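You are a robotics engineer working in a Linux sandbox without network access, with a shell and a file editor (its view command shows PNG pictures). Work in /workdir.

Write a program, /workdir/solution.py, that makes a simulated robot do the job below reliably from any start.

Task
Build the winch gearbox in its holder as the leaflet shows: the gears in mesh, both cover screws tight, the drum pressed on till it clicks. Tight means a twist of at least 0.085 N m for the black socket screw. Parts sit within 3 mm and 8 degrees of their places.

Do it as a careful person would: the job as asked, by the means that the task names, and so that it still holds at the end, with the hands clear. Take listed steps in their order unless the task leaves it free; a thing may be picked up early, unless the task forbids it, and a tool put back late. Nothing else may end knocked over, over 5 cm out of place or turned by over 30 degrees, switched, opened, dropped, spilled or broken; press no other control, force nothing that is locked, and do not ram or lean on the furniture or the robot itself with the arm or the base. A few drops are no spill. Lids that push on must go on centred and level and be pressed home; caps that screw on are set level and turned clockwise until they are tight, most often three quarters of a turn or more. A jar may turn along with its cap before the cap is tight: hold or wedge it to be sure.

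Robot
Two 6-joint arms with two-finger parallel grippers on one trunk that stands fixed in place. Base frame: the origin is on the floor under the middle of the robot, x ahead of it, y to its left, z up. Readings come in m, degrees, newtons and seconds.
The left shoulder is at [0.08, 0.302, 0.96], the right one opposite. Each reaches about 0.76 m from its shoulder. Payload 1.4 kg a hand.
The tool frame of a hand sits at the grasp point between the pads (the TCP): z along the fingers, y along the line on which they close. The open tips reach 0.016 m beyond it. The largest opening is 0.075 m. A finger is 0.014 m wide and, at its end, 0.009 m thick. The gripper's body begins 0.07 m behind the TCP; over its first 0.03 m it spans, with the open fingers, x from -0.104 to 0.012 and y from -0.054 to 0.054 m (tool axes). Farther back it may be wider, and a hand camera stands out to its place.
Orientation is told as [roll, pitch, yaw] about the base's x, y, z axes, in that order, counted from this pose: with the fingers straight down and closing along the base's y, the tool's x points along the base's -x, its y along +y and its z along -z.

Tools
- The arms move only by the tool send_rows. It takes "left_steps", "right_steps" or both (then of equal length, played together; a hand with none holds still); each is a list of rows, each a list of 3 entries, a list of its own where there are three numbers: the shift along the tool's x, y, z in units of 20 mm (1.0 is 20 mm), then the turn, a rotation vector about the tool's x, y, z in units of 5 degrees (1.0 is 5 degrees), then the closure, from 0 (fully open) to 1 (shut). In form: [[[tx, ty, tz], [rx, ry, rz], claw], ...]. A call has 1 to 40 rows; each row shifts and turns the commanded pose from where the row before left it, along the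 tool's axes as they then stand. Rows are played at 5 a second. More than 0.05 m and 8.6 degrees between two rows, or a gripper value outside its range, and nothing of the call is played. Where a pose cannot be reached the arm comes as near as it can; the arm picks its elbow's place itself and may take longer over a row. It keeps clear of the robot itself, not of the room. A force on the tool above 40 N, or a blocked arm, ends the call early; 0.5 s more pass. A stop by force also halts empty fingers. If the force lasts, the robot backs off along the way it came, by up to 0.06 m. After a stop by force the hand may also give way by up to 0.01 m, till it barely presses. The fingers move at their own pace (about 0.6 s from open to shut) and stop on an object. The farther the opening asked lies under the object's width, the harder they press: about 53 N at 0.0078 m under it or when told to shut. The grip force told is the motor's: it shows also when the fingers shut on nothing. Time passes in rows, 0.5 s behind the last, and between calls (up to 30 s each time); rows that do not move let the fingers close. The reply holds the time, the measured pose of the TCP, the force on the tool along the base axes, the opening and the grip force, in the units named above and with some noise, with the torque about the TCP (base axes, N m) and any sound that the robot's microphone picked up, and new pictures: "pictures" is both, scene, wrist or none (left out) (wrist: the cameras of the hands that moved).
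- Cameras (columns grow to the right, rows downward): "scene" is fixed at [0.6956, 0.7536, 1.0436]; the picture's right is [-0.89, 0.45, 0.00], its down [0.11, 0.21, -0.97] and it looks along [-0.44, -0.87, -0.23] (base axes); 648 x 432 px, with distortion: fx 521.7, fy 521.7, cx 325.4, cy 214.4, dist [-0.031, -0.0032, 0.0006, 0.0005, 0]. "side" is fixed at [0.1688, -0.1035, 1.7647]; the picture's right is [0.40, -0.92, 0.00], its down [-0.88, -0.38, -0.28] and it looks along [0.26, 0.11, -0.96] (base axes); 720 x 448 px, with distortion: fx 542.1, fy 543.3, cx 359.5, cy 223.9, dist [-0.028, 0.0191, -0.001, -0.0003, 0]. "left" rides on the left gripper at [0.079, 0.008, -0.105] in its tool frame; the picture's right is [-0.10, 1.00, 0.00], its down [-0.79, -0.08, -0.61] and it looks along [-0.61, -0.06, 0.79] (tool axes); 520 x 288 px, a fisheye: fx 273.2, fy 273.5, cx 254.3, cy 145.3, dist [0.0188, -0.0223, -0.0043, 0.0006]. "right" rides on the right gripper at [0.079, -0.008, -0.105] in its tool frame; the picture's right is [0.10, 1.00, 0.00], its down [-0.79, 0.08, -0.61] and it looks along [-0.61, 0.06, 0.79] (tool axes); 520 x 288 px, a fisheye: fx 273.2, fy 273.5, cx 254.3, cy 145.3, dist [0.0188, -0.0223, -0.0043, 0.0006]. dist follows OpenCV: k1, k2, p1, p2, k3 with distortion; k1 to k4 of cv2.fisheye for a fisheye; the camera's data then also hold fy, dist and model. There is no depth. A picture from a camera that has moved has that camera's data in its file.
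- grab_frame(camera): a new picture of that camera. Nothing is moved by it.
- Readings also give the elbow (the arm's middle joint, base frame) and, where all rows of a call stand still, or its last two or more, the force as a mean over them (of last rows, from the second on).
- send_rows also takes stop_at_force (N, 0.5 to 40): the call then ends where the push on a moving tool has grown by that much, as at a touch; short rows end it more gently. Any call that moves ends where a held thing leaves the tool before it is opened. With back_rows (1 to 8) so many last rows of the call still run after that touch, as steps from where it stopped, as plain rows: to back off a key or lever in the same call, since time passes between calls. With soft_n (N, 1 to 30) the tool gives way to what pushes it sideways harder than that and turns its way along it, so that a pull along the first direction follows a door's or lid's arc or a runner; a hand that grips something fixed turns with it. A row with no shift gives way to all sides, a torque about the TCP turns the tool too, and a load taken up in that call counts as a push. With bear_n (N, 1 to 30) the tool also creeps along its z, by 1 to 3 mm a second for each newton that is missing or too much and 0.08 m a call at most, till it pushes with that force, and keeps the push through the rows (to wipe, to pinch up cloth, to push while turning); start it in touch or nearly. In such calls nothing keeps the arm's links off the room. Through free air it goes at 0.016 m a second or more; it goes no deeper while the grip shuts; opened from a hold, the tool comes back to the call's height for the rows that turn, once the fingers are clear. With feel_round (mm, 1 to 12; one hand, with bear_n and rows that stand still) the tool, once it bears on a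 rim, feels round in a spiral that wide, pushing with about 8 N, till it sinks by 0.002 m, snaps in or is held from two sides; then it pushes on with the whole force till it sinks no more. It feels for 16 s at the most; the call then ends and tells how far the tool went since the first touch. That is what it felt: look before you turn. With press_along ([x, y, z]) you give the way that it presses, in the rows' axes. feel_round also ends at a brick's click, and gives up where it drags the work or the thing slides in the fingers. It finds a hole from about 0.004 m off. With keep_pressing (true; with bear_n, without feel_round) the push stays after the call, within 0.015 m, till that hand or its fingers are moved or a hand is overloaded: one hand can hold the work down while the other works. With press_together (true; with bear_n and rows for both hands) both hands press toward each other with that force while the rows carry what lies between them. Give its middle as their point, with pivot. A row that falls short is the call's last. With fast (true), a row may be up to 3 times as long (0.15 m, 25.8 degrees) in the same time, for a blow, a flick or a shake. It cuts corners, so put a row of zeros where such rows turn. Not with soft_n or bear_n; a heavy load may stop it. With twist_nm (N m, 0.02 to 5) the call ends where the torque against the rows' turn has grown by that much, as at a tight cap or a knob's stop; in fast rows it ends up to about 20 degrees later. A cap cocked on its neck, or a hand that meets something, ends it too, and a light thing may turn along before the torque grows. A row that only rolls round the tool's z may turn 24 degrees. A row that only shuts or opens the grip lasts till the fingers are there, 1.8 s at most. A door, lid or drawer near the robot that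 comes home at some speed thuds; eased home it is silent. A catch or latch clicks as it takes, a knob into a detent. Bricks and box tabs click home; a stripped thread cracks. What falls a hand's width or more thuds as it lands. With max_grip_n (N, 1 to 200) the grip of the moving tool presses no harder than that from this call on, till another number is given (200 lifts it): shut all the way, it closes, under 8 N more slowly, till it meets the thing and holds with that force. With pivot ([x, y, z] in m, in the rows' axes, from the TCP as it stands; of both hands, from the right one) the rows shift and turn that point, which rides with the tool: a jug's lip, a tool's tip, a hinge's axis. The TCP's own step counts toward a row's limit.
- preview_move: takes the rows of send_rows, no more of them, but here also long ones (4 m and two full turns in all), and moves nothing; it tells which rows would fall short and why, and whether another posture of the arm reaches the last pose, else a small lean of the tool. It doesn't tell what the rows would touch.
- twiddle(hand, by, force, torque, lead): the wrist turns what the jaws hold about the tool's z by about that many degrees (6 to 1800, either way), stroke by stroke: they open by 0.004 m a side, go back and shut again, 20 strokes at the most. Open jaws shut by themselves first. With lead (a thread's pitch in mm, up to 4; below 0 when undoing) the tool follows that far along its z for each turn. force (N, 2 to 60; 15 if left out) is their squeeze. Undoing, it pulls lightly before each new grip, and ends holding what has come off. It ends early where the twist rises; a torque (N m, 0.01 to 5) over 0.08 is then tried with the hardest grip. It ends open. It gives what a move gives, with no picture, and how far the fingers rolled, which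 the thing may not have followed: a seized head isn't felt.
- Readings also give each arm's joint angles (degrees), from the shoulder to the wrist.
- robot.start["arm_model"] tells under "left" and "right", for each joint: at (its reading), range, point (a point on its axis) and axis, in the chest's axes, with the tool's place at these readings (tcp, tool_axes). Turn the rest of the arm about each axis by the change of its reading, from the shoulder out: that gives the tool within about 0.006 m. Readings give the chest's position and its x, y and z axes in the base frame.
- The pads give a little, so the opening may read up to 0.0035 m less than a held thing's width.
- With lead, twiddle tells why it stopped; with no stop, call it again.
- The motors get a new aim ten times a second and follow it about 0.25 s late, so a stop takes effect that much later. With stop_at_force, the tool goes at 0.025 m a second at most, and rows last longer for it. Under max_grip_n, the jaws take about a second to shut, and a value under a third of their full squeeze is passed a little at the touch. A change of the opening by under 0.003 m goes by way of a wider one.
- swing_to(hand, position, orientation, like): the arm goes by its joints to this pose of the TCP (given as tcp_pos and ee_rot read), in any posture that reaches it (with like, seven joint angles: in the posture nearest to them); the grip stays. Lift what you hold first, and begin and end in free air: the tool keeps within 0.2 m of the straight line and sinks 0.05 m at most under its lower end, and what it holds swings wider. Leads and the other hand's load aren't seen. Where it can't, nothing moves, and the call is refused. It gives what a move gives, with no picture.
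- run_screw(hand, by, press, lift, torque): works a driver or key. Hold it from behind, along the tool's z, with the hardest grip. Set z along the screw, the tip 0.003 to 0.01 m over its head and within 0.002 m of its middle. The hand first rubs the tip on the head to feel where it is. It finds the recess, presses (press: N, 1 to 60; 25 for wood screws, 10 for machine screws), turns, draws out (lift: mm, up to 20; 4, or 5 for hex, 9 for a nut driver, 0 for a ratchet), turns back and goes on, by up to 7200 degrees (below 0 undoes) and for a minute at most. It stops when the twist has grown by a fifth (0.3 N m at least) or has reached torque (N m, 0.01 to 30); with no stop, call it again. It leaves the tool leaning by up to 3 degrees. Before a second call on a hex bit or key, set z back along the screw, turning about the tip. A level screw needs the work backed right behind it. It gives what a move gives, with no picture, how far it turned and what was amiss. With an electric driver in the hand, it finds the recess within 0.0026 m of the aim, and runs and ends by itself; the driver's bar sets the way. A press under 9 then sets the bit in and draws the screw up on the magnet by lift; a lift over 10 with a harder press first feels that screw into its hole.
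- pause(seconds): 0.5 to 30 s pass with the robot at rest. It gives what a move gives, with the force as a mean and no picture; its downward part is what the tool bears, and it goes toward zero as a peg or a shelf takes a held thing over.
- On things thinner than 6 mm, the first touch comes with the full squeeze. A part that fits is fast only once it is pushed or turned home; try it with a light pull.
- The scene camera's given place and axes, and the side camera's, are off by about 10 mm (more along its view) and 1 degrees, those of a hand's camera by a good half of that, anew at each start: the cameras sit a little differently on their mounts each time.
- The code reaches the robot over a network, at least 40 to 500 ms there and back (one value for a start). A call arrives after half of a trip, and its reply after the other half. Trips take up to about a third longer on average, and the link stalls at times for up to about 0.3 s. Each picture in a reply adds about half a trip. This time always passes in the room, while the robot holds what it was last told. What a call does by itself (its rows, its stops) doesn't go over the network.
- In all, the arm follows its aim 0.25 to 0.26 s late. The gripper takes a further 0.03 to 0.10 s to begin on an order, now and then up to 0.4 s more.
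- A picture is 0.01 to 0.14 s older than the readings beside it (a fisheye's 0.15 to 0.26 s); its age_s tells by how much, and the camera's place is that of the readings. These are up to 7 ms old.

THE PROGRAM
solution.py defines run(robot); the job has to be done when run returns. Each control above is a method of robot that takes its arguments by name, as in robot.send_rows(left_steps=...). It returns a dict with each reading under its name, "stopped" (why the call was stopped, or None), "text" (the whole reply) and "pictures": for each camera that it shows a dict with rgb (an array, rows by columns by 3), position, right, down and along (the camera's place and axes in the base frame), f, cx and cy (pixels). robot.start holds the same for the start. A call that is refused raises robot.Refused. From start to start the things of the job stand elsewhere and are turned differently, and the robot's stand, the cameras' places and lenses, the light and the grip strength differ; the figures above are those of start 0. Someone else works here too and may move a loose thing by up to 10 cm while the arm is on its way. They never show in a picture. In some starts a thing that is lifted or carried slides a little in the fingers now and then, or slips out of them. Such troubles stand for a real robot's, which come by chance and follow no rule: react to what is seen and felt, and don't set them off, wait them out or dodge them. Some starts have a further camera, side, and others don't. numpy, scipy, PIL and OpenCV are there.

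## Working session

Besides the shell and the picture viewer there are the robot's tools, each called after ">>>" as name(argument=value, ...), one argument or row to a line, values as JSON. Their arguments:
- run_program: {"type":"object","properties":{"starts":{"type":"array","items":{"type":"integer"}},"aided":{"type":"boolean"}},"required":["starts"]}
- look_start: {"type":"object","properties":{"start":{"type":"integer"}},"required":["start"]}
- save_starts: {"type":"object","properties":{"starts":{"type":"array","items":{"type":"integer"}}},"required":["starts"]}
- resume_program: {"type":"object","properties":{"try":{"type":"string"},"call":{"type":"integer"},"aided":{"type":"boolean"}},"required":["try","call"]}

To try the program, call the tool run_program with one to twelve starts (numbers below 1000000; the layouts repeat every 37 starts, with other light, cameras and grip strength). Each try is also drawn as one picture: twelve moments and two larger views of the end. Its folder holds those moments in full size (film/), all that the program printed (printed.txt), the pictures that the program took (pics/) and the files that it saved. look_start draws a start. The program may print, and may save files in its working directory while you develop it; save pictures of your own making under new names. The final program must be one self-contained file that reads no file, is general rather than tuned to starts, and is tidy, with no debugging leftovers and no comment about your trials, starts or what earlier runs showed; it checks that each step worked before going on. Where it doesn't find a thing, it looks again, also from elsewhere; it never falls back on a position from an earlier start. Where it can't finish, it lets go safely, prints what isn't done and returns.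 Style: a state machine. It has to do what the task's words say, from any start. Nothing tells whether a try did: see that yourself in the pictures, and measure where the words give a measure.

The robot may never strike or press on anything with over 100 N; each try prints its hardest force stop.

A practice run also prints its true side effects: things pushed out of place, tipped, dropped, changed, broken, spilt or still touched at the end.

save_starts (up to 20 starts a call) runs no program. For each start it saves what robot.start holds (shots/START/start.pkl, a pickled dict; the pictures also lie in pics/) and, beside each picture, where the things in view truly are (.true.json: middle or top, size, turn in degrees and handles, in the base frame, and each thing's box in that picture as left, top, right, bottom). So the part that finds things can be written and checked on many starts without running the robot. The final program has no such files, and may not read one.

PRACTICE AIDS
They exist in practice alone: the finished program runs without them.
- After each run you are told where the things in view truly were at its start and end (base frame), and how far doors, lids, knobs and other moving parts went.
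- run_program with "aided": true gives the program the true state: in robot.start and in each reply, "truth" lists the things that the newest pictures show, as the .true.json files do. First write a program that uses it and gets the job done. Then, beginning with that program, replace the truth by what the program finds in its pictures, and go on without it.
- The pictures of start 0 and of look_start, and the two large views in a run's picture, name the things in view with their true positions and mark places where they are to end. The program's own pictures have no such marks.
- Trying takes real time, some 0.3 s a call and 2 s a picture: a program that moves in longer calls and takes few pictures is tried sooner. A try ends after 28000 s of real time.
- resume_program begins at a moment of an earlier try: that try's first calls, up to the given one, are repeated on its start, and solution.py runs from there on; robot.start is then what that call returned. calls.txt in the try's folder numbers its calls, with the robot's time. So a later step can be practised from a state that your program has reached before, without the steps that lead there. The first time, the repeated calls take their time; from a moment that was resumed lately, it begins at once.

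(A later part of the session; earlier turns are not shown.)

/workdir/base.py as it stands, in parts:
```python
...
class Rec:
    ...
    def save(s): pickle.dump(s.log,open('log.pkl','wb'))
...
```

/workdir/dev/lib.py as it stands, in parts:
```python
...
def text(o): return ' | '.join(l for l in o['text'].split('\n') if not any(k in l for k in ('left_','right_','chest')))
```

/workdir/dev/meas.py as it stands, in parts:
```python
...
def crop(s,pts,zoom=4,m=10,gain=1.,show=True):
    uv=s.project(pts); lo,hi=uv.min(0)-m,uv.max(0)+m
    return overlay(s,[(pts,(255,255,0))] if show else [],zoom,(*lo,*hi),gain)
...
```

```bash
cd /workdir && wc -l src/*.py && sed -n 1,330p src/h_job.py
```

```text
   118 src/a_geom.py
   289 src/b_shot.py
   290 src/c_arm.py
   229 src/d_shapes.py
    93 src/e_relief.py
   522 src/f_bench.py
   462 src/g_plan.py
   671 src/h_job.py
  2674 total
# --------------------------------------------------------------------------
# The job
# --------------------------------------------------------------------------

# Views as (x, y, z, yaw, tilt) for the left hand, mirrored for the right. The first are for
# finding the case; in the survey, x and y count from the case.
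OVERVIEWS = ((0.25, 0.02, 0.92, -15, -10), (0.33, 0.06, 0.88, -15, -10), (0.36, 0.0, 0.92, -40, 0),
             (0.28, 0.12, 0.92, -10, -10))
SURVEY = ((-0.11, 0.06, 0.88, -10, -15), (0.01, 0.06, 0.87, -15, -10), (0.13, 0.11, 0.88, -15, 15),
          (0.14, 0.25, 0.88, 25, 5), (0.09, 0.32, 0.87, -60, -15), (0.0, 0.20, 0.87, 30, -15),
          (-0.10, 0.25, 0.88, 0, -15))
# Each new survey is made from a little elsewhere.
ELSEWHERE = ((0, 0, 0, 0, 0), (0.05, -0.04, 0, 15, 0), (0.02, 0.04, 0, -15, 0), (0.07, 0, 0, -8, 5),
             (-0.01, -0.03, 0, 8, -5))
PARK = (0.24, 0.43, 0.95, 0, 0)

# For the parts that can catch on a neighbour a little over their seat: the degrees over which
# to vary their turn, and the way along the case that leads away from that neighbour.
CATCHES = {'orange gear': (12, 1), 'pinion': (36, 1), 'blue gear': (12, -1), 'cover': (2, 0)}
WIDE = ('orange gear', 'blue gear', 'drum')     # these hide the case when they are close over it
SEATED = 2.5 * MM                           # how far over its seat a part may seem to stop
PECK = 3.5 * MM                             # how far past a level the hand aims to try whether a part passes
SCREW_HOME = 38 * MM                        # the height of a tight screw's foot
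RUN_DOWN = 1300                             # degrees from a screw's first thread to its seat
STARTED = 300                               # degrees after which its thread holds it
TIGHT = 0.13                                # N m, with room for the errors of the reading
MOST_PRESS = 26                             # N on the drum
MOST_TOUCHES = 24                           # in one search for a hole
MOST_TROUBLES = 8                           # in one step
MOST_PLANS = 20                             # in one step


def view_of(arm, view, origin=(0.0, 0.0)):
    x, y, z, yaw, tilt = view
    side = SIDE[arm.hand]
    place = [max(origin[0] + x, 0.22), origin[1] + side * y, z]
    return within_reach(arm, Pose(place, attitude(side * yaw, tilt)), EASY)


class Job:
    """The state machine: each state is a method that returns the next state."""

    def __init__(self, robot):
        self.robot = robot
        self.arms = [Arm(robot, hand) for hand in HANDS]
        self.arm = self.arms[1]
        self.bench = Bench()
        self.todo = list(LEAFLET)
        self.plan = None
        self.thing = None           # the part that is being worked on
        self.held = None            # the pose of the part in the hand, in the tool frame
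        self.target = None          # the pose in which that part is about to enter
        self.under = None           # the seat that was under it when it slipped out
        self.stroke = None          # the headings from and to which the hand turns a screw
        self.lightly = True         # whether the joints' friction lets the hand feel a light touch
        self.elsewhere = itertools.cycle(ELSEWHERE)
        self.troubles = self.plans = 0

    def run(self):
        state = self.orient
        while state:
            try:
                state = state()
            except (Trouble, self.robot.Refused) as trouble:
                print(f'{state.__name__}: {trouble}')
                self.troubles += 1
                state = None if state == self.finish else self.recover if self.troubles < MOST_TROUBLES else self.finish
        for step in self.todo:
            print(f'not done: {step.work} the {step.kind}')

    # ---- moving ----

    def use(self, arm):
        """Makes this the working arm, with the other one out of its way."""
        if arm is not self.arm:
            self.go_toward(view_of(self.arm, PARK))
            self.arm = arm

    def way_to(self, goal, margin=EASY):
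        """Poses that take the hand up, over everything, and down to a goal."""
        arm, start = self.arm, self.arm.pose
        skin = gripper_skin(round(max(arm.width, OPENING * (1 - arm.claw)), 2))
        if self.held:
            skin = np.r_[skin, self.held @ self.thing.shape.skin()]
        over = way_over(arm, start, arm.beside(goal).shifted(UP * 0.015), self.bench.relief(), skin, margin)
        rise, fall = way_up(arm, start, over[0].p[2]), way_up(arm, goal, over[-1].p[2])
        return rise[1:] + over + [arm.beside(pose) for pose in fall[:1:-1]] + fall[1::-1]

    def go_toward(self, goal):
        """Whether the hand gets to a goal. Where friction or a joint's end leaves it short, it sets out again."""
        arm = self.arm
        for margin in (EASY, 1.5 * EASY, 2.5 * EASY):
            stopped = arm.move(*self.way_to(goal, margin), step=0.04, learn=0.4)
            if stopped:
                raise Trouble(stopped)
            if norm(arm.pose.p - goal.p) < 0.015 and angle_between(arm.pose.R, goal.R) < 5:
                return True
        return False

    def travel(self, goal):
        if not self.go_toward(goal):
            raise Trouble('the hand did not get to its place')

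    def descend(self, pose):
        """Takes the open fingers down to a pose under them."""
        over = pose.shifted(UP * np.clip(self.arm.pose.p[2] - pose.p[2] - 2 * MM, 3 * MM, 0.02))
        if self.arm.move(over, pose, step=4 * MM, learn=0.7, stop_at_force=18):
            raise Trouble(f'the hand met something on the way down to the {self.thing.kind}')

    def rise(self, height):
        self.arm.shift(UP * height, step=4 * MM)

    @property
    def part(self):
        """The pose of the part in the hand."""
        return self.arm.pose @ self.held

    @property
    def height(self):
        """How high over the table the foot of the part in the hand is."""
        return self.part.p[2] - TABLE

    @property
    def width(self):
        """How wide the thing is where it is gripped."""
        return (self.plan or GRIPS['screw']).width

    def holding(self, pose, height):
        """The tool's pose with the held part on the upright line of a pose, at this height."""
        return Pose(at(pose.p, TABLE + height), pose.R) @ self.held.inv()

    def hop(self, height):
        """Lifts the held part straight to this height, and brings it onto the target's line there."""
        self.arm.move(self.holding(self.part, height), self.holding(self.target, height), step=3 * MM)

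    def hover(self, level):
        """Brings the held part onto the target's line from its side, a little over a level."""
        top = self.holding(self.target, level + 9 * MM)
        self.arm.move(self.holding(self.part, max(self.height, level + 9 * MM)), self.arm.beside(top),
                      self.arm.beside(top).shifted(-UP * MM), top.shifted(-UP * 2 * MM), top.shifted(-UP * 5 * MM),
                      step=3 * MM, learn=0.4)

    def sink(self, level, rim=None, past=6 * MM):
        """Lowers the held part, aiming a little past a level; whether it was stopped there, on the rim or elsewhere.

        The joints' friction can feel like a touch, so a stop at another height is tried more firmly.
        """
        for count in range(5):
            before = self.height
            stopped = self.arm.touch(before - level + past, 8 if self.lightly and not count else 12)
            self.check_grip()
            stuck = count and self.height > before - MM
            if count and not stuck:
                self.lightly = False
            if stuck or not stopped or self.height < level + SEATED or (rim and abs(self.height - rim) < 2 * MM):
                break
        return stopped

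    def passes(self, level, unloaded=np.inf):
        """Whether the held part gets under a level. If it stops there, it bears too lightly to tip a shaft.

        That it bears shows in the force, which is unloaded without, or in the hand's sliding aside.
        """
        start = self.part.p

        def bears():
            return self.arm.force[2] > unloaded + 3 or norm((self.part.p - start)[:2]) > 2.5 * MM

        def under():
            return self.height < level - PECK / 2

        if not (under() or self.sink(level, past=PECK) or under() or bears()):
            self.arm.touch(PECK / 2, 8)
        return under() and not bears()

    def feel_over(self, point, over, under, opening):
        """How high over a point the fingertips meet something, feeling from so far over it to so far under it."""
        arm, over = self.arm, over + 4 * MM
        home = tips_at(point, attitude(arm.pose.yaw, np.clip(arm.pose.tilt, -7, 10)))
        self.rise(max(home.p[2] + over - arm.pose.p[2], MM))
        arm.set_opening(opening)
        self.travel(home.shifted(UP * (over + 6 * MM)))
        arm.look()
        self.descend(home.shifted(UP * over))
        for force in (7, 12):
            arm.touch(arm.pose.p[2] - home.p[2] + under + 3.5 * MM, force)
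            height = arm.pose.p[2] - home.p[2]
            self.rise(6 * MM)
            if height < SEATED:
                break
        return height

    def close_on(self):
        """Grips the thing, and works out how it sits in the hand."""
        arm, before = self.arm, self.arm.reading()
        arm.set_opening(0, max_grip_n=200)
        self.check_grip()
        arm.look()
        self.held = between_pads(self.thing, arm.correction.true(before.toward(arm.reading(), 0.6)))

    def check_grip(self):
        if abs(self.arm.width + 1.5 * MM - self.width) > 2.8 * MM:
            raise Trouble(f'the fingers stand {self.arm.width / MM:.0f} mm apart on the {self.thing.kind}')

    def let_go(self):
        self.arm.set_opening(self.width + LET_GO)
        self.held = None

    # ---- seeing ----

    def see_thing(self, shot, doubt):
        """Measures the thing where it's thought to be, give or take doubt millimetres."""
        thing = self.thing
        if thing.in_block:
            measured = self.see_block(shot)
            pose, share, _ = shaft_fit(shot, thing.pose, 1 if measured else doubt)
            pose, there = thing.pose if measured else pose, share > 0.4
        else:
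            spread = freedom((0, 0, 2 * (thing.kind == 'cover' or not thing.upright)), (doubt, doubt, 0))
            pose, share = align(shot, thing.shape.outline, thing.pose, spread)
            if share < 0.6 and thing.kind != 'cover':
                other = align(shot, thing.shape.outline, centred(shot, thing).pose, spread, 2)
                pose, share = other if other[1] > share + 0.05 else (pose, share)
            colour = Thing(thing.kind, pose).likeness(shot)[0]
            there = share > 0.65 or share + colour > (1 if thing.kind == 'cover' else 0.75)
        if there:
            thing.pose = pose
        elif not thing.examined:
            raise Trouble(f'the {thing.kind} is not where it was')

    def see_block(self, shot):
        """Measures the block, whose holes tell best where the shafts' feet are; whether it could."""
        bench, pivot = self.bench, Pose(self.thing.pose.p)
        starts = [pivot @ Pose([0, 0, 0], spin(yaw)) @ pivot.inv() @ bench.block for yaw in (-6, -3, 0, 3, 6)]
        pose, share = max((align(shot, block_outline, start, freedom((0, 0, 1.5), (2, 2, 0)), 2) for start in starts),
                          key=lambda fit: fit[1])
        if share > 0.45:
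            for shaft in bench.loose:
                if shaft.in_block:
                    shaft.pose = Pose(pose @ (bench.block.inv() @ shaft.pose.p))
            bench.block = pose
        return share > 0.45

    def see_case(self, shot):
        pose, share = align(shot, case_outline, self.bench.case, freedom((0, 0, 0.5), (0.7, 0.7, 0)), 2)
        if share > 0.4:
            self.bench.case = pose

    def views_from(self, poses):
        """Pictures from these poses, with the fingers open."""
        self.arm.claw, shots = 0.0, []
        for pose in poses:
            self.go_toward(pose)
            shots.append(self.arm.look())
        return [shot for shot in shots if shot.located] or shots

    def calibrate(self, pictures):
        """Finds the camera's place on the hand and the arm's errors; gives the located pictures."""
        arm = self.arm
        arm.mount = camera_on_tool(pictures, arm.nominal, arm.width)
        arm.correction = Correction(arm.hand)
        shots = [arm.look(picture) for picture in pictures]
        if self.bench.case:
            arm.correction.shift_base(max(SQUARES, key=lambda shift: agreement(
                shots, [self.bench.case.shifted(-shift) @ solid for solid in CASE_SOLIDS], PURPLE)))
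        return [arm.look(picture) for picture in pictures]

    # ---- states: finding things ----

    def orient(self):
        """Looks for the case from above."""
        self.use(self.arms[0])
        pictures = [self.arm.snap()]
        for view in OVERVIEWS:
            self.go_toward(view_of(self.arm, view))
            pictures.append(self.arm.snap())
            if len(pictures) > 2:
                self.bench.case = find_case(self.calibrate(pictures[::-1]))
                if self.bench.case:
                    return self.survey
        raise Trouble('the case is not in view')

    def survey(self):
        """Looks over the whole table with both hands."""
        shots, relief = [], self.bench.relief()
        views = np.add(SURVEY, next(self.elsewhere))
        for arm in sorted(self.arms, key=lambda arm: arm is not self.arm):
            self.use(arm)
            arm.claw = 0.0
            pictures = []
            for view in views:
                pose = view_of(arm, view, self.bench.case.p)
                self.go_toward(pose.shifted(UP * max(0, relief.lift(pose @ gripper_skin(OPENING)) + 0.012)))
                pictures.append(arm.snap())
            shots += [arm.look(picture) for picture in pictures] if self.bench.block else self.calibrate(pictures)
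        if not self.bench.fitted:
            self.bench.case = find_case(shots) or self.bench.case
        self.bench.read(shots, [step.kind for step in self.todo if step.work == 'fit'])
        return self.choose

    def search(self):
        """Looks around the place where the thing was last. If that was over its seat, it may have dropped in."""
        bench, thing, shots = self.bench, self.thing, []
        seat, self.under = self.under, None
        poses = plan_search(self.arm, bench, bench.relief([thing]), thing.pose.p)
        for _ in range(2):
            shots += self.views_from(itertools.islice(poses, 3))
            if found := bench.find_again(shots, thing, seat):
                break
        if found:
            dropped_in = seat and thing.upright and norm((thing.pose.p - seat.p)[:2]) < 3 * MM
        else:
            dropped_in = seat and thing.kind not in ON_SHAFT
        if dropped_in:
            bench.loose.remove(thing)
            bench.fitted.append(thing)
            return self.feel
        return self.examine if found else self.survey

    def examine(self):
        """Looks closely at the thing from two sides, to know how it lies and to take it unseen."""
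        thing, self.plan = self.thing, None
        arm, poses = plan_views(self.arms, self.bench, thing)
        self.use(arm)
        shots = self.views_from(poses)
        if thing.kind == 'spacer':
            self.bench.tell_apart(shots, thing)
        thing.examined = self.bench.find_again(shots, thing)
        for shot in shots:
            self.see_thing(shot, 1.5)
```

```bash
cd /workdir && sed -n 330,671p src/h_job.py
```

```text
            self.see_thing(shot, 1.5)
        thing.examined = True
        return self.choose

    def choose(self):
        """Plans the next step of the leaflet, or what has to be done before it."""
        if not self.todo or self.plans >= MOST_PLANS:
            return self.finish
        step, self.plan, self.thing, self.stroke = self.todo[0], None, None, None
        self.plans += 1
        if step.work != 'fit':
            return self.reach_screw
        things = self.bench.of_kind(step.kind)
        if not things:
            raise Trouble(f'the {step.kind} was not found')
        if all(thing.examined or thing.upright and thing.kind != 'spacer' for thing in things):
            self.plan = plan_step(self.arms, self.bench, step)
        if self.plan:
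            self.thing = self.plan.thing
            return self.examine if self.plan.blind and not self.thing.examined else self.approach
        unsure = [thing for thing in things if not thing.examined]
        self.thing = min(unsure, key=lambda thing: thing.upright, default=None)
        if not self.thing:
            raise Trouble(f'no way was found to take the {step.kind}')
        return self.examine

    # ---- states: handling a part ----

    def approach(self):
        """Goes over the thing, and makes sure that it is there."""
        plan, thing = self.plan, self.thing
        self.use(plan.arm)
        self.arm.claw = 1 - plan.opening / OPENING
        grasp, before = plan.grasp(), thing.pose.p
        clear = self.bench.relief().lift(grasp @ gripper_skin(plan.opening)) + 0.01
        over = within_reach(self.arm, grasp.shifted(UP * clear))
        if not self.arm.can_pass(self.way_to(over) + [grasp]):
            self.arm.barred.append(grasp)
            return self.choose
        self.travel(over)
        shot = self.arm.look()
        if plan.blind:
            return self.grip
        self.see_thing(shot, 2.5)
        return self.choose if norm(thing.pose.p - before) > 6 * MM else self.grip

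    def grip(self):
        plan, thing = self.plan, self.thing
        self.descend(plan.grasp().shifted(UP * 7 * MM))
        shot = self.arm.look()
        if not plan.blind:
            self.see_thing(shot, 1)
        self.descend(plan.grasp())
        self.close_on()
        self.bench.loose.remove(thing)
        self.arm.clicked = False
        return self.carry

    def carry(self):
        """Brings the part over its place."""
        step, self.target = self.plan.step, self.plan.goal
        self.lightly = True
        clear = 0.015 if step is None else step.entry - step.seat + (0.028 if step.kind in WIDE else 0.015)
        self.travel(within_reach(self.arm, self.target.shifted(UP * clear) @ self.held.inv()))
        self.check_grip()
        if step is None:
            return self.set_down
        self.see_case(self.arm.look())
        self.target = Pose(self.bench.case @ at((0, step.place), 0),
                           self.bench.case.R if step.kind == 'cover' else self.target.R)
        return self.thread

    def set_down(self):
        """Leaves the part on the mat."""
        thing, level = self.thing, self.plan.goal.p[2] - TABLE
        self.sink(level)
        if self.height > level + 8 * MM:
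            raise Trouble(f'the {thing.kind} did not get down to the mat')
        left = Thing(thing.kind, self.part)
        thing.pose, thing.examined = left.rested().pose, False
        self.let_go()
        self.bench.loose.append(thing)
        return self.choose if left.upright and not self.troubles else self.examine

    def thread(self):
        """Finds the hole or the shaft with light touches, each beside those that missed."""
        step = self.plan.step
        lean = self.bench.leans.get(OUT if step.kind == 'cover' else step.place, np.zeros(3))
        middle, proud = self.target.shifted(lean), 0.0
        hunt = Hunt(self.arm.pose.yaw, (1 + 0.3 * self.troubles) * MM)
        for _ in range(MOST_TOUCHES):
            self.target = middle.shifted(hunt.best())
            self.hover(step.entry + max(proud, 0))
            self.arm.look()
            poised, unloaded = self.part, self.arm.force[2]
            if not hunt.promising(poised.p - middle.p):
                continue
            if step.kind in ON_SHAFT:
                entered = self.passes(step.entry, unloaded) and self.passes(step.entry - 4.5 * MM, unloaded)
            else:
                self.sink(step.seat, step.entry)
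                entered = self.height < (step.entry - 7.5 * MM if step.kind in SHAFTS else step.seat + SEATED)
            touched = self.part
            if entered or step.kind == 'bush' and self.twist_in():
                self.target = self.target.shifted(-lean)
                if norm(lean) > 1.2 * MM:
                    self.arm.shift(-lean - UP * MM)
                return self.press if step.kind == 'drum' else self.seat
            hunt.missed(poised.toward(touched, 0.35 if step.kind in ON_SHAFT else 0.8).p - middle.p)
            before, proud = proud, touched.p[2] - TABLE - step.entry
            if min(before, proud) > SEATED:     # the part has slid in the fingers
                self.held = self.arm.pose.inv() @ self.part.shifted(-UP * min(before, proud))
                proud = 0.0
        raise Trouble(f'the {step.kind} does not go in')

    def twist_in(self):
        """Presses a bush on the rim of its bore, turning it to and fro; whether it has entered."""
        inside = self.plan.step.entry - 3.4 * MM
        if self.height > inside:
            self.arm.wiggle(self.part.p, [7, 14, 7, 0, -7, -14, -7, 0], 4.5 * MM)
        return self.height < inside

    def seat(self):
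        """Lowers the part to its seat. One that catches, as on its mate's teeth, is lifted and turned a little."""
        step, first = self.plan.step, self.target
        pitch, away = CATCHES.get(step.kind, (0, 0))
        found = at(first.p - self.bench.case @ at((0, step.place), 0), 0)
        for misses in range(9 if pitch else 1 if step.kind == 'bush' else 4):
            if misses:
                self.target = Pose(first.p + self.bench.case.R[:, 1] * away * 0.7 * MM - found * (misses % 3) / 2,
                                   spin(wrap(misses * 0.382, 1) * pitch) @ first.R)
                self.hop(self.height + 5 * MM)
            high = self.height > step.seat + (SEATED if pitch else SEATED / 2)
            if high and (not pitch or self.passes(step.seat + 8 * MM)):
                self.sink(step.seat)
            if self.height < step.seat + SEATED:
                break
        return self.release

    def press(self):
        """Presses the drum on till it clicks."""
        arm = self.arm
        self.sink(self.plan.step.seat)
        for _ in range(10):
            if arm.clicked or arm.force[2] > MOST_PRESS:
                break
            arm.shift(-UP * 2 * MM, step=MM, settle=2)
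        return self.release

    def release(self):
        step, thing = self.plan.step, self.thing
        seated = self.height < step.seat + SEATED
        thing.pose = self.bench.seat_of(step)
        self.bench.leans.pop(OUT if step.kind == 'cover' else step.place, None)
        self.let_go()
        self.bench.fitted.append(thing)
        return self.inspect if seated else self.feel

    def feel(self):
        """Presses with the fingertips on a part that may not be home, and so feels how high it stands."""
        step, thing = self.plan.step, self.thing
        thing.pose = self.bench.seat_of(step)
        slack = (7.5 if step.kind == 'screw' else 3.5) * MM
        proud = self.feel_over(thing.pose @ at((0, 0), thing.shape.height), step.entry - step.seat, slack,
                               min(GRIPS[step.kind].width - MM, 18 * MM) if step.kind in ON_SHAFT else 0)
        if proud < -slack:
            self.bench.fitted.remove(thing)
            raise Trouble(f'the {thing.kind} is not at its place')
        if proud < SEATED:
            return self.fasten
        thing.pose = thing.pose.shifted(UP * proud)
        return self.take_again

    def take_again(self):
        """Grips a part that stands too high, to seat it once more. A cocked bush has to stand on the mat first."""
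        plan, thing, arm = self.plan, self.thing, self.arm
        self.troubles += 1
        if self.troubles >= MOST_TROUBLES:
            raise Trouble(f'the {thing.kind} does not go down to its seat')
        plan.width = GRIPS[thing.kind].width
        arm.set_opening(plan.width + LET_GO)
        self.descend(grasp_of(thing, arm.pose.yaw - thing.pose.yaw, arm.pose.tilt))
        self.close_on()
        self.bench.fitted.remove(thing)
        self.target = thing.pose
        return {'drum': self.press, 'bush': self.put_aside}.get(thing.kind, self.seat)

    def inspect(self):
        """Sees whether the part and its shaft have stayed where they belong. In doubt, the fingers feel it."""
        thing, place = self.thing, self.plan.step.place
        self.rise(0.03)
        shot = self.arm.look()
        self.see_case(shot)
        share = align(shot, thing.shape.outline, thing.pose, freedom((1, 1, 0.5), (0.5, 0.5, 1)), 2)[1]
        if thing.kind in SHAFTS + ('spacer', 'blue gear'):
            top = self.bench.case @ Pose([0, place, SHAFT_TOPS[place]])
            lean, stands = shaft_top(shot, top)
            self.bench.leans[place] = 0.8 * lean * (stands > 0.35)
            if thing.kind in SHAFTS:
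                share = stands
            elif stands < 0.3 and self.feel_over(top.p, 0, 5 * MM, 0) < -5 * MM:
                print(f'the shaft has toppled with the {thing.kind}')
                return self.finish
        return self.fasten if max(share, thing.likeness(shot)[0]) > 0.3 else self.feel

    def fasten(self):
        return self.take_again if self.thing.kind == 'drum' and not self.arm.clicked else self.done

    # ---- states: turning a screw ----

    def reach_screw(self):
        """Sees the screw from both ends of a stroke, and puts the open fingers around its head."""
        step = self.todo[0]
        screw = self.thing = self.bench.at_place(step.place)[-1]
        arm, *self.stroke = plan_turning(self.arms, self.bench, screw)
        self.use(arm)
        arm.claw, fits = 1 - ROUND_HEAD / OPENING, []
        for yaw in self.stroke[::-1]:
            self.travel(head_grasp(screw.pose.p, yaw, 0.025))
            shot = arm.look()
            self.see_case(shot)
            screw.pose = self.bench.case @ Pose([0, step.place, SCREW_HOME + self.sticking_out()])
            fits.append(align(shot, above(screw.shape, 9 * MM), screw.pose, freedom((1, 1, 0), (1.5, 1.5, 0.3))))
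        seen, share = max(fits, key=lambda fit: fit[1])
        if share < 0.35 and self.troubles > (0 if screw.turned < STARTED else 2):
            self.bench.fitted.remove(screw)
            self.todo.insert(0, step._replace(work='fit'))
            screw.turned, self.stroke = 0.0, None
            return self.search
        beside = share > 0.5 and not screw.turned and norm(seen.p - screw.pose.p) > 1.5 * MM
        for over in (7 * MM, 0):
            self.descend(self.on_head(self.stroke[0], (seen if beside else screw.pose).p).shifted(UP * over))
        return self.run_down

    def sticking_out(self):
        """How far the head of the screw is over the cover, by the turns that it has had."""
        return 3 * MM * max(0.0, 1 - self.thing.turned / RUN_DOWN)

    def on_head(self, yaw, point=None):
        """The tool's pose with this heading and the fingertips around the head of the screw."""
        return head_grasp(self.thing.pose.p if point is None else point, yaw, 2.3 * MM + 0.6 * self.sticking_out())

    def run_down(self):
        """Turns the screw stroke by stroke, with a light grip on its head."""
        arm, screw, (first, last) = self.arm, self.thing, self.stroke
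        starting = self.todo[0].work == 'start'
        while screw.turned < (STARTED if starting else RUN_DOWN):
            arm.move(self.on_head(last), opening=0, max_grip_n=15)
            self.check_grip()
            screw.turned += first - last
            arm.move(self.on_head(first), opening=ROUND_HEAD, learn=0.4)
        return self.done if starting else self.tighten

    def tighten(self):
        """Twists the screw with the full grip, till two strokes have met the torque."""
        arm, (first, last), stops = self.arm, self.stroke, 0
        for _ in np.arange(0, RUN_DOWN, first - last):
            arm.move(self.on_head(first), opening=ROUND_HEAD, learn=0.4)
            arm.set_opening(0, max_grip_n=200)
            self.check_grip()
            stops += arm.twist(first - last, TIGHT)
            if stops == 2:
                arm.set_opening(ROUND_HEAD)
                return self.check_screw
        self.thing.turned = 0.0
        raise Trouble('the screw does not get tight')

    def check_screw(self):
        """Sees whether the head of the screw is down on the cover."""
        screw = self.thing
        self.rise(0.025)
        shot = self.arm.look()
        self.see_case(shot)
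        screw.pose = self.bench.case @ Pose([0, self.todo[0].place, SCREW_HOME])
        pose, share = align(shot, above(screw.shape, 9 * MM), screw.pose, freedom((1, 1, 0), (0.3, 0.3, 2)))
        if share > 0.4 and pose.p[2] > screw.pose.p[2] + 2 * MM and self.troubles < 2:
            screw.turned = STARTED
            raise Trouble('the head of the screw is not down')
        return self.done

    def done(self):
        self.todo.pop(0)
        self.troubles = self.plans = 0
        self.stroke = None
        return self.choose

    # ---- states: when something went wrong, and the end ----

    def recover(self):
        """Sees what there is in the hand and in the case, and where to go on from there."""
        plan, thing, arm = self.plan, self.thing, self.arm
        if not self.bench.case:
            return self.orient
        if self.stroke:
            arm.set_opening(ROUND_HEAD)
            return self.choose
        if thing is None or plan is None and self.troubles % 2:
            for arm in self.arms:
                arm.barred = []
            return self.survey
        if plan is None:
            return self.search
        if self.held and arm.width > plan.width - 4.5 * MM:
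            if not plan.step:
                arm.barred.append(plan.goal @ self.held.inv())
            return self.carry if thing.kind in SHAFTS else self.put_aside
        carried, self.held = self.held and self.part, None
        arm.set_opening(plan.opening)
        if carried:
            thing.pose = Pose(at(carried.p, TABLE))
            beside = norm((carried.p - plan.goal.p)[:2]) if plan.step else np.inf
            if beside < 6 * MM and carried.p[2] < TABLE + plan.step.entry - PECK:
                self.bench.fitted.append(thing)
                return self.feel
            self.under = self.bench.seat_of(plan.step) if beside < 0.02 else None
        elif thing in self.bench.fitted:
            self.bench.fitted.remove(thing)
            self.under = thing.pose = self.bench.seat_of(plan.step)
        elif thing in self.bench.loose:
            arm.barred.append(plan.grasp())
        return self.search

    def put_aside(self):
        """Chooses a place on the mat for the part in the hand, so that it can be gripped anew."""
        plan = self.plan
        self.thing.pose, plan.width = self.part, self.arm.width + 1.5 * MM
        goal = next(places_aside(plan, self.held, self.bench, self.bench.relief()), None)
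        if goal:
            plan.goal, plan.step = goal, None
        return self.carry

    def finish(self):
        if self.held:
            self.arm.touch(self.height, 8)
        if self.held or self.stroke:
            self.let_go()
        self.go_toward(view_of(self.arm, PARK))
        return None


def run(robot):
    Job(robot).run()
```

```bash
cd /workdir && cat src/c_arm.py
```

```text
# --------------------------------------------------------------------------
# The arms
# --------------------------------------------------------------------------

UPPER_ARM, FOREARM, WRIST_LINK = 0.264, 0.2522, 0.074
WRIST_IN_TOOL = np.array([-0.044, 0.0, -0.1663])
ELBOW_CRANK = 13.76
PLAY = 0.009                                # radians: more than the play of the first joint
# The robot keeps these balls on its hand (tool frame, and radius) clear of its trunk's front top edge (x and z).
HAND_BALLS = np.array([[x, y * side, z, radius] for side in (-1, 1) for x, y, z, radius in (
    (-1, 26, 2, 26), (-31, 34, 1, 13), (-3, 36, -35, 26), (74, 0, -142, 46), (-80, 35, -80, 40))]) * MM
BEAM_CORNER = np.array([0.148, 0.850])
PORCH = 0.255                               # from this x on, the hand can turn clear of the trunk
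SQUARES = np.array([[i, j, 0] for i in range(-2, 3) for j in range(-2, 3)]) * GRID


def arm_base(hand):
    return np.array([0.06, 0.3 * SIDE[hand], 0.96])


def posture(hand, pose):
    """Points on the six joint axes, those axes, and how far the pose is within reach.

    The last is a length: the least of what is left of the arm's stretch, of the room before
    the trunk and of the joints' ranges, with a degree counted as two millimetres.
    """
    base, wrist, fingers = arm_base(hand), pose @ WRIST_IN_TOOL, pose.R[:, 2]
    out = unit(at(wrist - base, 0))
    pitch = np.array([-out[1], out[0], 0.0])
    link = unit(fingers - pitch * (fingers @ pitch))
    shoulder, knuckle = base + 0.02 * out, wrist - WRIST_LINK * link
    span = norm(knuckle - shoulder)
    reach = np.clip(span, 0.05, UPPER_ARM + FOREARM - 1e-5)
    upper = (np.arctan2((knuckle - shoulder) @ out, knuckle[2] - shoulder[2])
             - np.arccos((UPPER_ARM ** 2 + reach ** 2 - FOREARM ** 2) / (2 * UPPER_ARM * reach)))
    bend = np.arccos((reach ** 2 - UPPER_ARM ** 2 - FOREARM ** 2) / (2 * UPPER_ARM * FOREARM))
    elbow = shoulder + UPPER_ARM * (np.sin(upper) * out + np.cos(upper) * UP)
    swivel = cross(pitch, link)
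    elbow_angle = np.degrees(bend) + ELBOW_CRANK
    wrist_angle = wrap(np.degrees(np.arctan2(link @ out, link[2]) - upper) - elbow_angle)
    roll_angle = np.degrees(np.arccos(np.clip(swivel @ pose.R[:, 0], -1, 1)))
    across = -SIDE[hand] * np.degrees(np.arctan2(out[1], out[0]))
    beam = norm(np.maximum((pose @ HAND_BALLS[:, :3])[:, ::2] - BEAM_CORNER, 0)) - HAND_BALLS[:, 3]
    spare = min(UPPER_ARM + FOREARM - span, beam.min(),
                2 * MM * min(170 - elbow_angle, 87 - abs(wrist_angle), 118 - roll_angle, 66 - across))
    return (np.array([base, shoulder, elbow, knuckle, wrist, wrist]),
            np.array([UP, pitch, pitch, pitch, swivel, fingers]), spare)


class Correction:
    """Maps the pose that an arm reads to its true pose over the mat; learnt from pictures.

    Its terms are six joint offsets, the sag of four joints under their load, and a small
    turn and shift of the tool and a shift of the base.
    """
    MEAN = np.r_[np.zeros(6), np.radians([0.02, 0.15, 0.5, 0.4]), np.zeros(9)]
    SIGMA = np.r_[np.radians([0.5, 0.5, 0.8, 1.6, 1.5, 1.5, 0.03, 0.12, 0.2, 0.3, 0.35, 0.35, 0.35]),
                  np.array([1.5, 1.5, 1.5, 20, 20, 2]) * MM]
    MASSES = np.array([1.0, 1.0, 0.45, 0.4, 0.7])
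    SCATTER = np.diag(np.square(np.r_[np.radians([0.28] * 3), [1.0 * MM] * 3]))

    def __init__(self, hand):
        self.hand = hand
        self.terms = self.MEAN.copy()
        self.covariance = np.diag(self.SIGMA ** 2)
        self.looks = []             # the latest readings, each with the pose that was seen at it
        self.rests = []             # and with what the terms leave unexplained of that

    def model(self, read):
        """The true pose by the terms alone, and how it changes with them."""
        points, axes, _ = posture(self.hand, read)
        centres = np.array([(points[1] + points[2]) / 2, (points[2] + points[3]) / 2,
                            0.3 * points[3] + 0.7 * points[4], points[4], read @ np.array([-0.04, 0, -0.1])])
        moments = (cross(UP, axes[1:5, None]) * (centres - points[1:5, None])).sum(2)
        loads = -9.81 * np.triu(moments) @ self.MASSES
        angles = self.terms[:6] + np.r_[0, self.terms[6:10] * loads, 0]
        pose = read @ Pose(self.terms[13:16], turn(self.terms[10:13]))
        for point, axis, angle in zip(points[::-1], axes[::-1], angles[::-1]):
            R = turn(axis * angle)
            pose = Pose(point - R @ point, R) @ pose
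        joints = np.r_[axes.T, cross(axes, pose.p - points).T]
        tool = np.kron(np.eye(2), pose.R)
        return pose.shifted(self.terms[16:]), np.c_[joints, joints[:, 1:5] * loads, tool, np.eye(6)[:, 3:]]

    def true(self, read):
        rest = np.zeros(6)
        for where, miss in self.rests:
            away = norm(read.p - where.p) + angle_between(read.R, where.R) * 2 * MM
            rest += (miss - rest) * np.exp(-(away / 0.06) ** 2)
        return self.model(read)[0].nudged(rest)

    def read(self, true, rounds=4):
        """The reading at which the tool truly has this pose."""
        pose = true
        for _ in range(rounds):
            pose = pose.nudged(true.minus(self.true(pose)))
        return pose

    def doubt(self, read):
        J = self.model(read)[1]
        return J @ self.covariance @ J.T + self.SCATTER

    def learn(self, read, seen, covariance):
        """Takes in a pose that is known but for whole squares of the grid; None if it can't be."""
        pose, J = self.model(read)
        spread = J @ self.covariance @ J.T + self.SCATTER + covariance
        expected = self.true(read)
        misses = np.array([seen.shifted(shift).minus(expected) for shift in SQUARES])
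        surprises = (misses * np.linalg.solve(spread, misses.T).T).sum(1)
        if surprises.min() > 70:
            return None
        seen = seen.shifted(SQUARES[surprises.argmin()])
        miss = seen.minus(pose)
        gain = self.covariance @ J.T @ np.linalg.inv(spread * max(1, miss @ np.linalg.solve(spread, miss) / 15))
        self.terms = self.terms + gain @ miss
        self.covariance = self.covariance - gain @ J @ self.covariance
        self.looks = self.looks[-2:] + [(read, seen)]
        self.rests = [(where, pose.minus(self.model(where)[0])) for where, pose in self.looks]
        return seen

    def shift_base(self, shift):
        self.terms[16:] += shift
        self.looks = []


class Arm:
    """One arm with its gripper and camera. All poses given to it and by it are true poses."""

    def __init__(self, robot, hand):
        self.robot, self.hand = robot, hand
        self.correction = Correction(hand)
        self.reply = robot.start
        self.aim = self.reading()
        self.claw = 0.0
        self.nominal = self.reading().inv() @ camera_pose(robot.start['pictures'][hand])
        self.mount = None
        self.barred = []            # poses that have proved to be of no use
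        self.clicked = False        # whether a catch has been heard since this was last cleared

    def value(self, name):
        return self.reply[f'{self.hand}_{name}']

    def reading(self):
        about_x, about_y, about_z = (turn(v) for v in np.diag(np.radians(self.value('ee_rot'))))
        return Pose(self.value('tcp_pos'), about_z @ about_y @ about_x @ FINGERS_DOWN)

    @property
    def pose(self):
        return self.correction.true(self.reading())

    @property
    def width(self):
        return self.value('gripper_width')

    @property
    def force(self):
        return np.array(self.reply.get(f'{self.hand}_mean force', self.value('wrist_force')))

    def spare(self, pose, rise=0.0):
        """How far a pose is within reach, and the one so much above it."""
        read = self.correction.read(pose, 1)
        return min(posture(self.hand, read.shifted(UP * z))[2] for z in {0.0, rise})

    def beside(self, pose):
        """A pose from which the way to this one takes up the first joint's play, always to the same side."""
        return pose.shifted(cross(pose.p - arm_base(self.hand), UP) * PLAY)

    def rows(self, start, goal, step, swing=8.0):
        """Rows that lead straight from one commanded pose to another."""
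        local = start.inv() @ goal
        twist = rotvec(local.R)
        count = int(np.ceil(max(norm(local.p) / step, np.degrees(norm(twist)) / swing, 1e-6)))
        return [[(turn(-twist * k / count) @ local.p / count / 0.02).tolist(),
                 (np.degrees(twist) / count / 5).tolist(), self.claw] for k in range(count)]

    def still(self, count):
        return [[[0, 0, 0], [0, 0, 0], self.claw]] * count

    def send(self, rows, aim, **options):
        """Plays rows, and tells why they were stopped. aim is where they leave the command."""
        for k in range(0, len(rows), 40):
            self.reply = self.robot.send_rows(**{f'{self.hand}_steps': rows[k:k + 40]}, **options)
            self.clicked |= any(sound in str(self.reply.get('heard')) for sound in ('snap', 'click'))
            if self.reply['stopped'] or 'out of reach' in self.reply['text']:
                aim = self.reading()
                break
        self.aim = aim
        if 'left the tool' in (self.reply['stopped'] or ''):
            raise Trouble('the part has slipped out of the fingers')
        return self.reply['stopped']

    def path(self, poses, step, swing=8.0):
        """Rows through these poses, and the commanded pose at their end."""
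        rows, aim = [], self.aim
        for pose in poses:
            goal = self.correction.read(pose)
            rows += self.rows(aim, goal, step, swing)
            aim = goal
        return rows, aim

    def can_pass(self, poses):
        """Whether the robot says that its own body does not keep the arm from the last of these poses.

        Close to the trunk, the whole way has to be free.
        """
        rows, _ = self.path(poses[::-(1 + len(poses) // 40)][::-1], 1.0, 180)
        text = self.robot.preview_move(**{f'{self.hand}_steps': rows})['text']
        if poses[-1].p[0] < PORCH:
            return 'fall short' not in text
        return "robot's body" not in text or f'{len(rows)} (row' not in text

    def move(self, *poses, step=0.03, learn=0.0, opening=None, **options):
        """Goes through the poses on straight lines, with the fingers set first; why it was stopped, if it was.

        The joints' friction leaves the hand off its command. What it leaves after a way down
        repeats itself, and the share learn of it is taken out of the ways that follow.
        """
        if opening is not None:
            self.claw = 1 - opening / OPENING
        rows, aim = self.path(poses, step)
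        stopped = self.send(self.still(2 * (opening is not None)) + rows, aim, **options)
        now = self.reading()
        self.aim = self.aim.toward(now, 0.8 if norm(self.aim.p - now.p) > 4.5 * MM else learn)
        return stopped

    def touch(self, depth, force):
        """Goes slowly straight down, by depth at the most; whether the hand met something."""
        start = self.aim
        goal = self.shifted_aim(-UP * depth)
        stopped = self.send(self.rows(start, goal, 1.5 * MM), goal, stop_at_force=force)
        if stopped:
            now = self.reading()
            self.aim = start.toward(goal, (start.p[2] - now.p[2]) / (start.p[2] - goal.p[2])).toward(now, 0.3)
        return bool(stopped)

    def shifted_aim(self, way):
        now = self.reading()
        return self.aim.nudged(self.correction.read(self.correction.true(now).shifted(way)).minus(now))

    def shift(self, way, step=2 * MM, settle=0, **options):
        """Goes on by this way from where the command stands."""
        aim = self.shifted_aim(way)
        return self.send(self.rows(self.aim, aim, step) + self.still(settle), aim, **options)

    def twist(self, angle, torque):
        """Turns the tool slowly about its own z, by angle at the most; whether it met this torque."""
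        count = int(np.ceil(angle / 2))
        rows = [[[0, 0, 0], [0, 0, angle / count / 5], self.claw]] * count
        return 'torque' in (self.send(rows, self.aim @ Pose([0, 0, 0], spin(angle)), twist_nm=torque) or '')

    def wiggle(self, point, yaws, sink=0.0, **options):
        """Turns through these angles about the upright line through a point, sinking at the start."""
        now = self.reading()
        true = self.correction.true(now)
        rows, aim = [], self.aim
        for count, yaw in enumerate(yaws, 1):
            pose = Pose(point + spin(yaw) @ (true.p - point) - UP * sink * min(1, count / 3), spin(yaw) @ true.R)
            goal = self.aim.nudged(self.correction.read(pose).minus(now))
            rows += self.rows(aim, goal, 0.01)
            aim = goal
        return self.send(rows, aim, **options)

    def set_opening(self, width, **options):
        self.claw = float(np.clip(1 - width / OPENING, 0, 1))
        return self.send(self.still(2), self.aim, **options)

    def snap(self):
        """A picture with the pose that the arm reads. Pictures are late, so the arm rests for a row first."""
        self.send(self.still(1), self.aim, pictures='wrist')
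        return dict(self.reply['pictures'][self.hand], read=self.reading())

    def look(self, picture=None):
        """A picture with the camera's true pose. What it tells is learnt by the correction."""
        picture = picture or self.snap()
        read = picture['read']
        tool = self.correction.true(read)
        shot = Shot(picture, tool @ self.mount)
        shot.hidden = gripper_mask(shot, tool, self.width) | trunk_mask(shot)
        lever = np.eye(6)
        lever[3:, :3] = cross(np.eye(3), shot.pose.p - tool.p).T
        doubt = lever @ self.correction.doubt(read) @ lever.T
        found = locate_on_grid(shot, 2.5 * np.sqrt(np.diag(doubt)))
        back = np.linalg.inv(lever)
        seen = found and self.correction.learn(read, found[0] @ self.mount.inv(), back @ found[1] @ back.T)
        shot.located = seen is not None
        shot.tool = seen or tool
        shot.pose = shot.tool @ self.mount
        return shot
```

```bash
cd /workdir && cat > /tmp/m.py <<'E'
import sys
from PIL import Image, ImageDraw
run=sys.argv[1]; out=sys.argv[2]; names=sys.argv[3:]
import glob
ims=[]
for n in names:
    f=glob.glob(f'runs/{run}/pics/{int(n):03d}_*.png')[0]
    im=Image.open(f).convert('RGB').crop((130,70,400,288)).resize((432,349),Image.LANCZOS)
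    ImageDraw.Draw(im).text((4,4),n,fill=(255,255,0)); ims.append(im)
W=4; H=(len(ims)+W-1)//W
s=Image.new('RGB',(432*W,349*H))
for i,im in enumerate(ims): s.paste(im,(432*(i%W),349*(i//W)))
s.save(out)
E
python3 /tmp/m.py 044_start103 v/a103.png 208 216 225 229 237 245 249 259 274 278 281 284
```

```text
(no output)
```

View /workdir/v/a103.png

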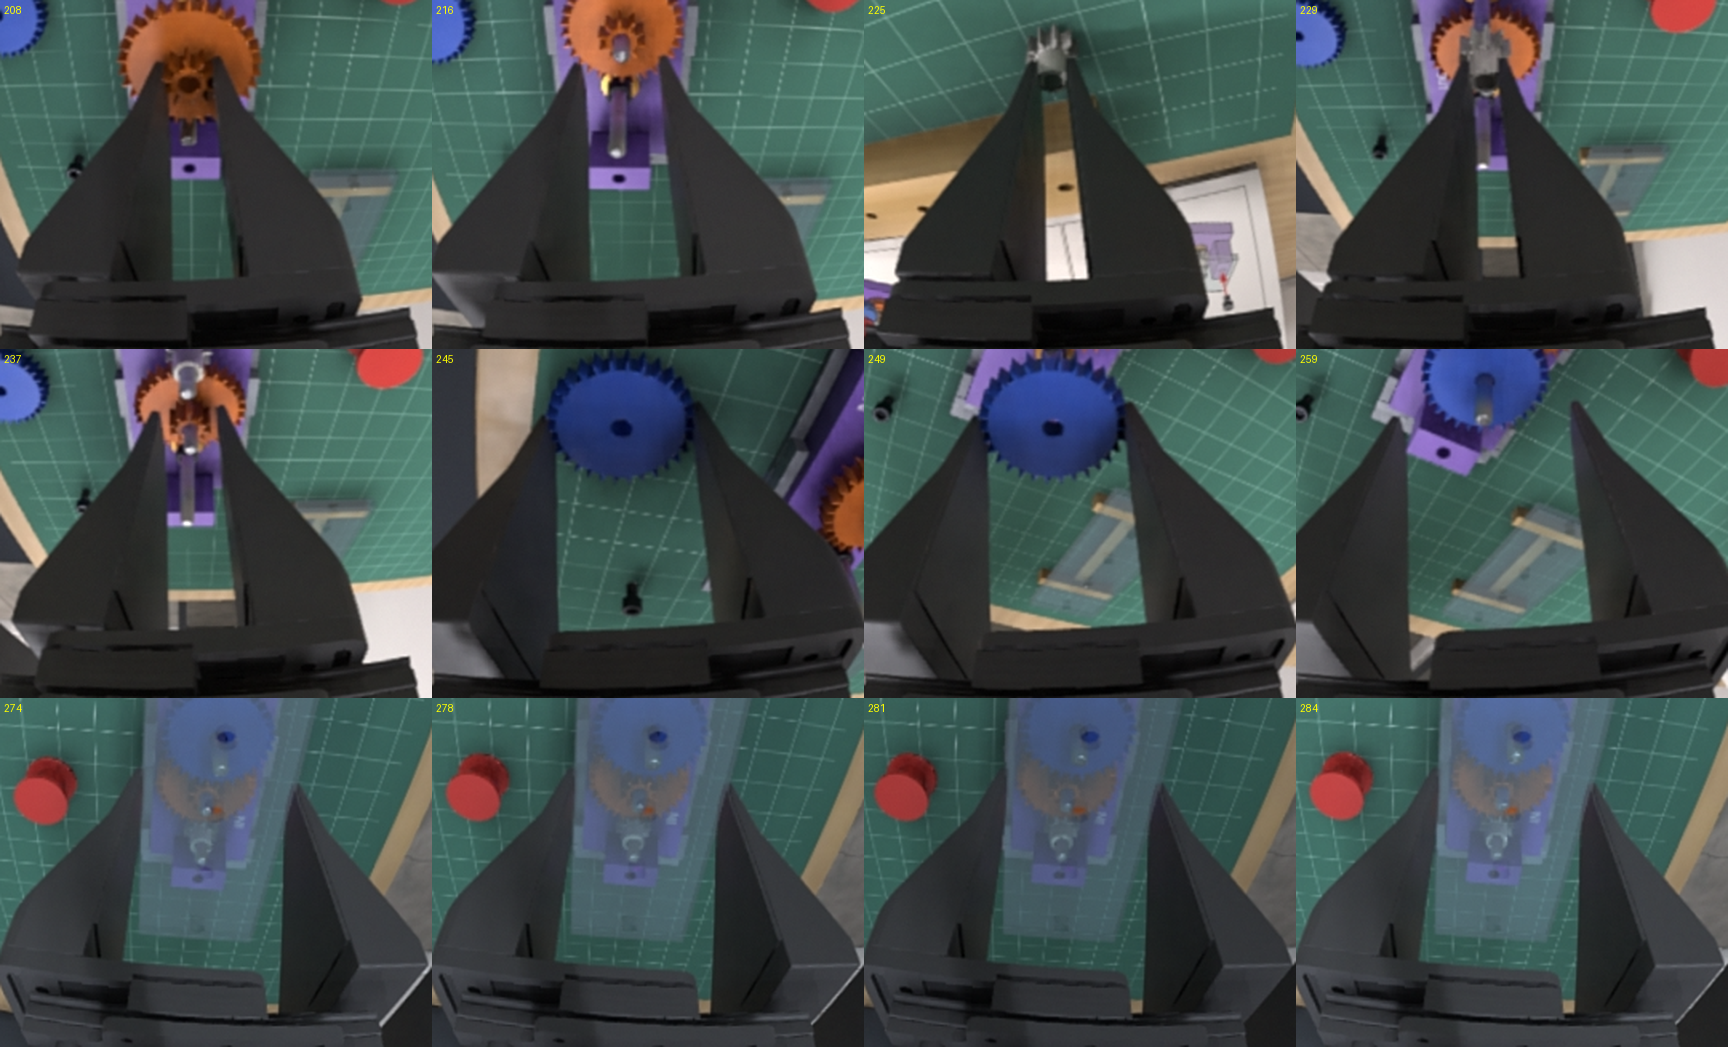

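```bash
cd /workdir && cat > /tmp/m2.py <<'E'
import sys
from PIL import Image, ImageDraw
run=sys.argv[1]; out=sys.argv[2]; names=sys.argv[3:]
import glob
ims=[]
for n in names:
    f=glob.glob(f'runs/{run}/pics/{int(n):03d}_*.png')[0]
    im=Image.open(f).convert('RGB').crop((205,50,325,200)).resize((288,360),Image.LANCZOS)
    ImageDraw.Draw(im).text((4,4),n,fill=(255,255,0)); ims.append(im)
W=6; H=(len(ims)+W-1)//W
s=Image.new('RGB',(288*W,360*H))
for i,im in enumerate(ims): s.paste(im,(288*(i%W),360*(i//W)))
s.save(out)
E
python3 /tmp/m2.py 044_start103 v/b103.png 264 266 269 272 274 278 281 284 287 290 294 297 300 303 310 319 332 345
```

```text
(no output)
```

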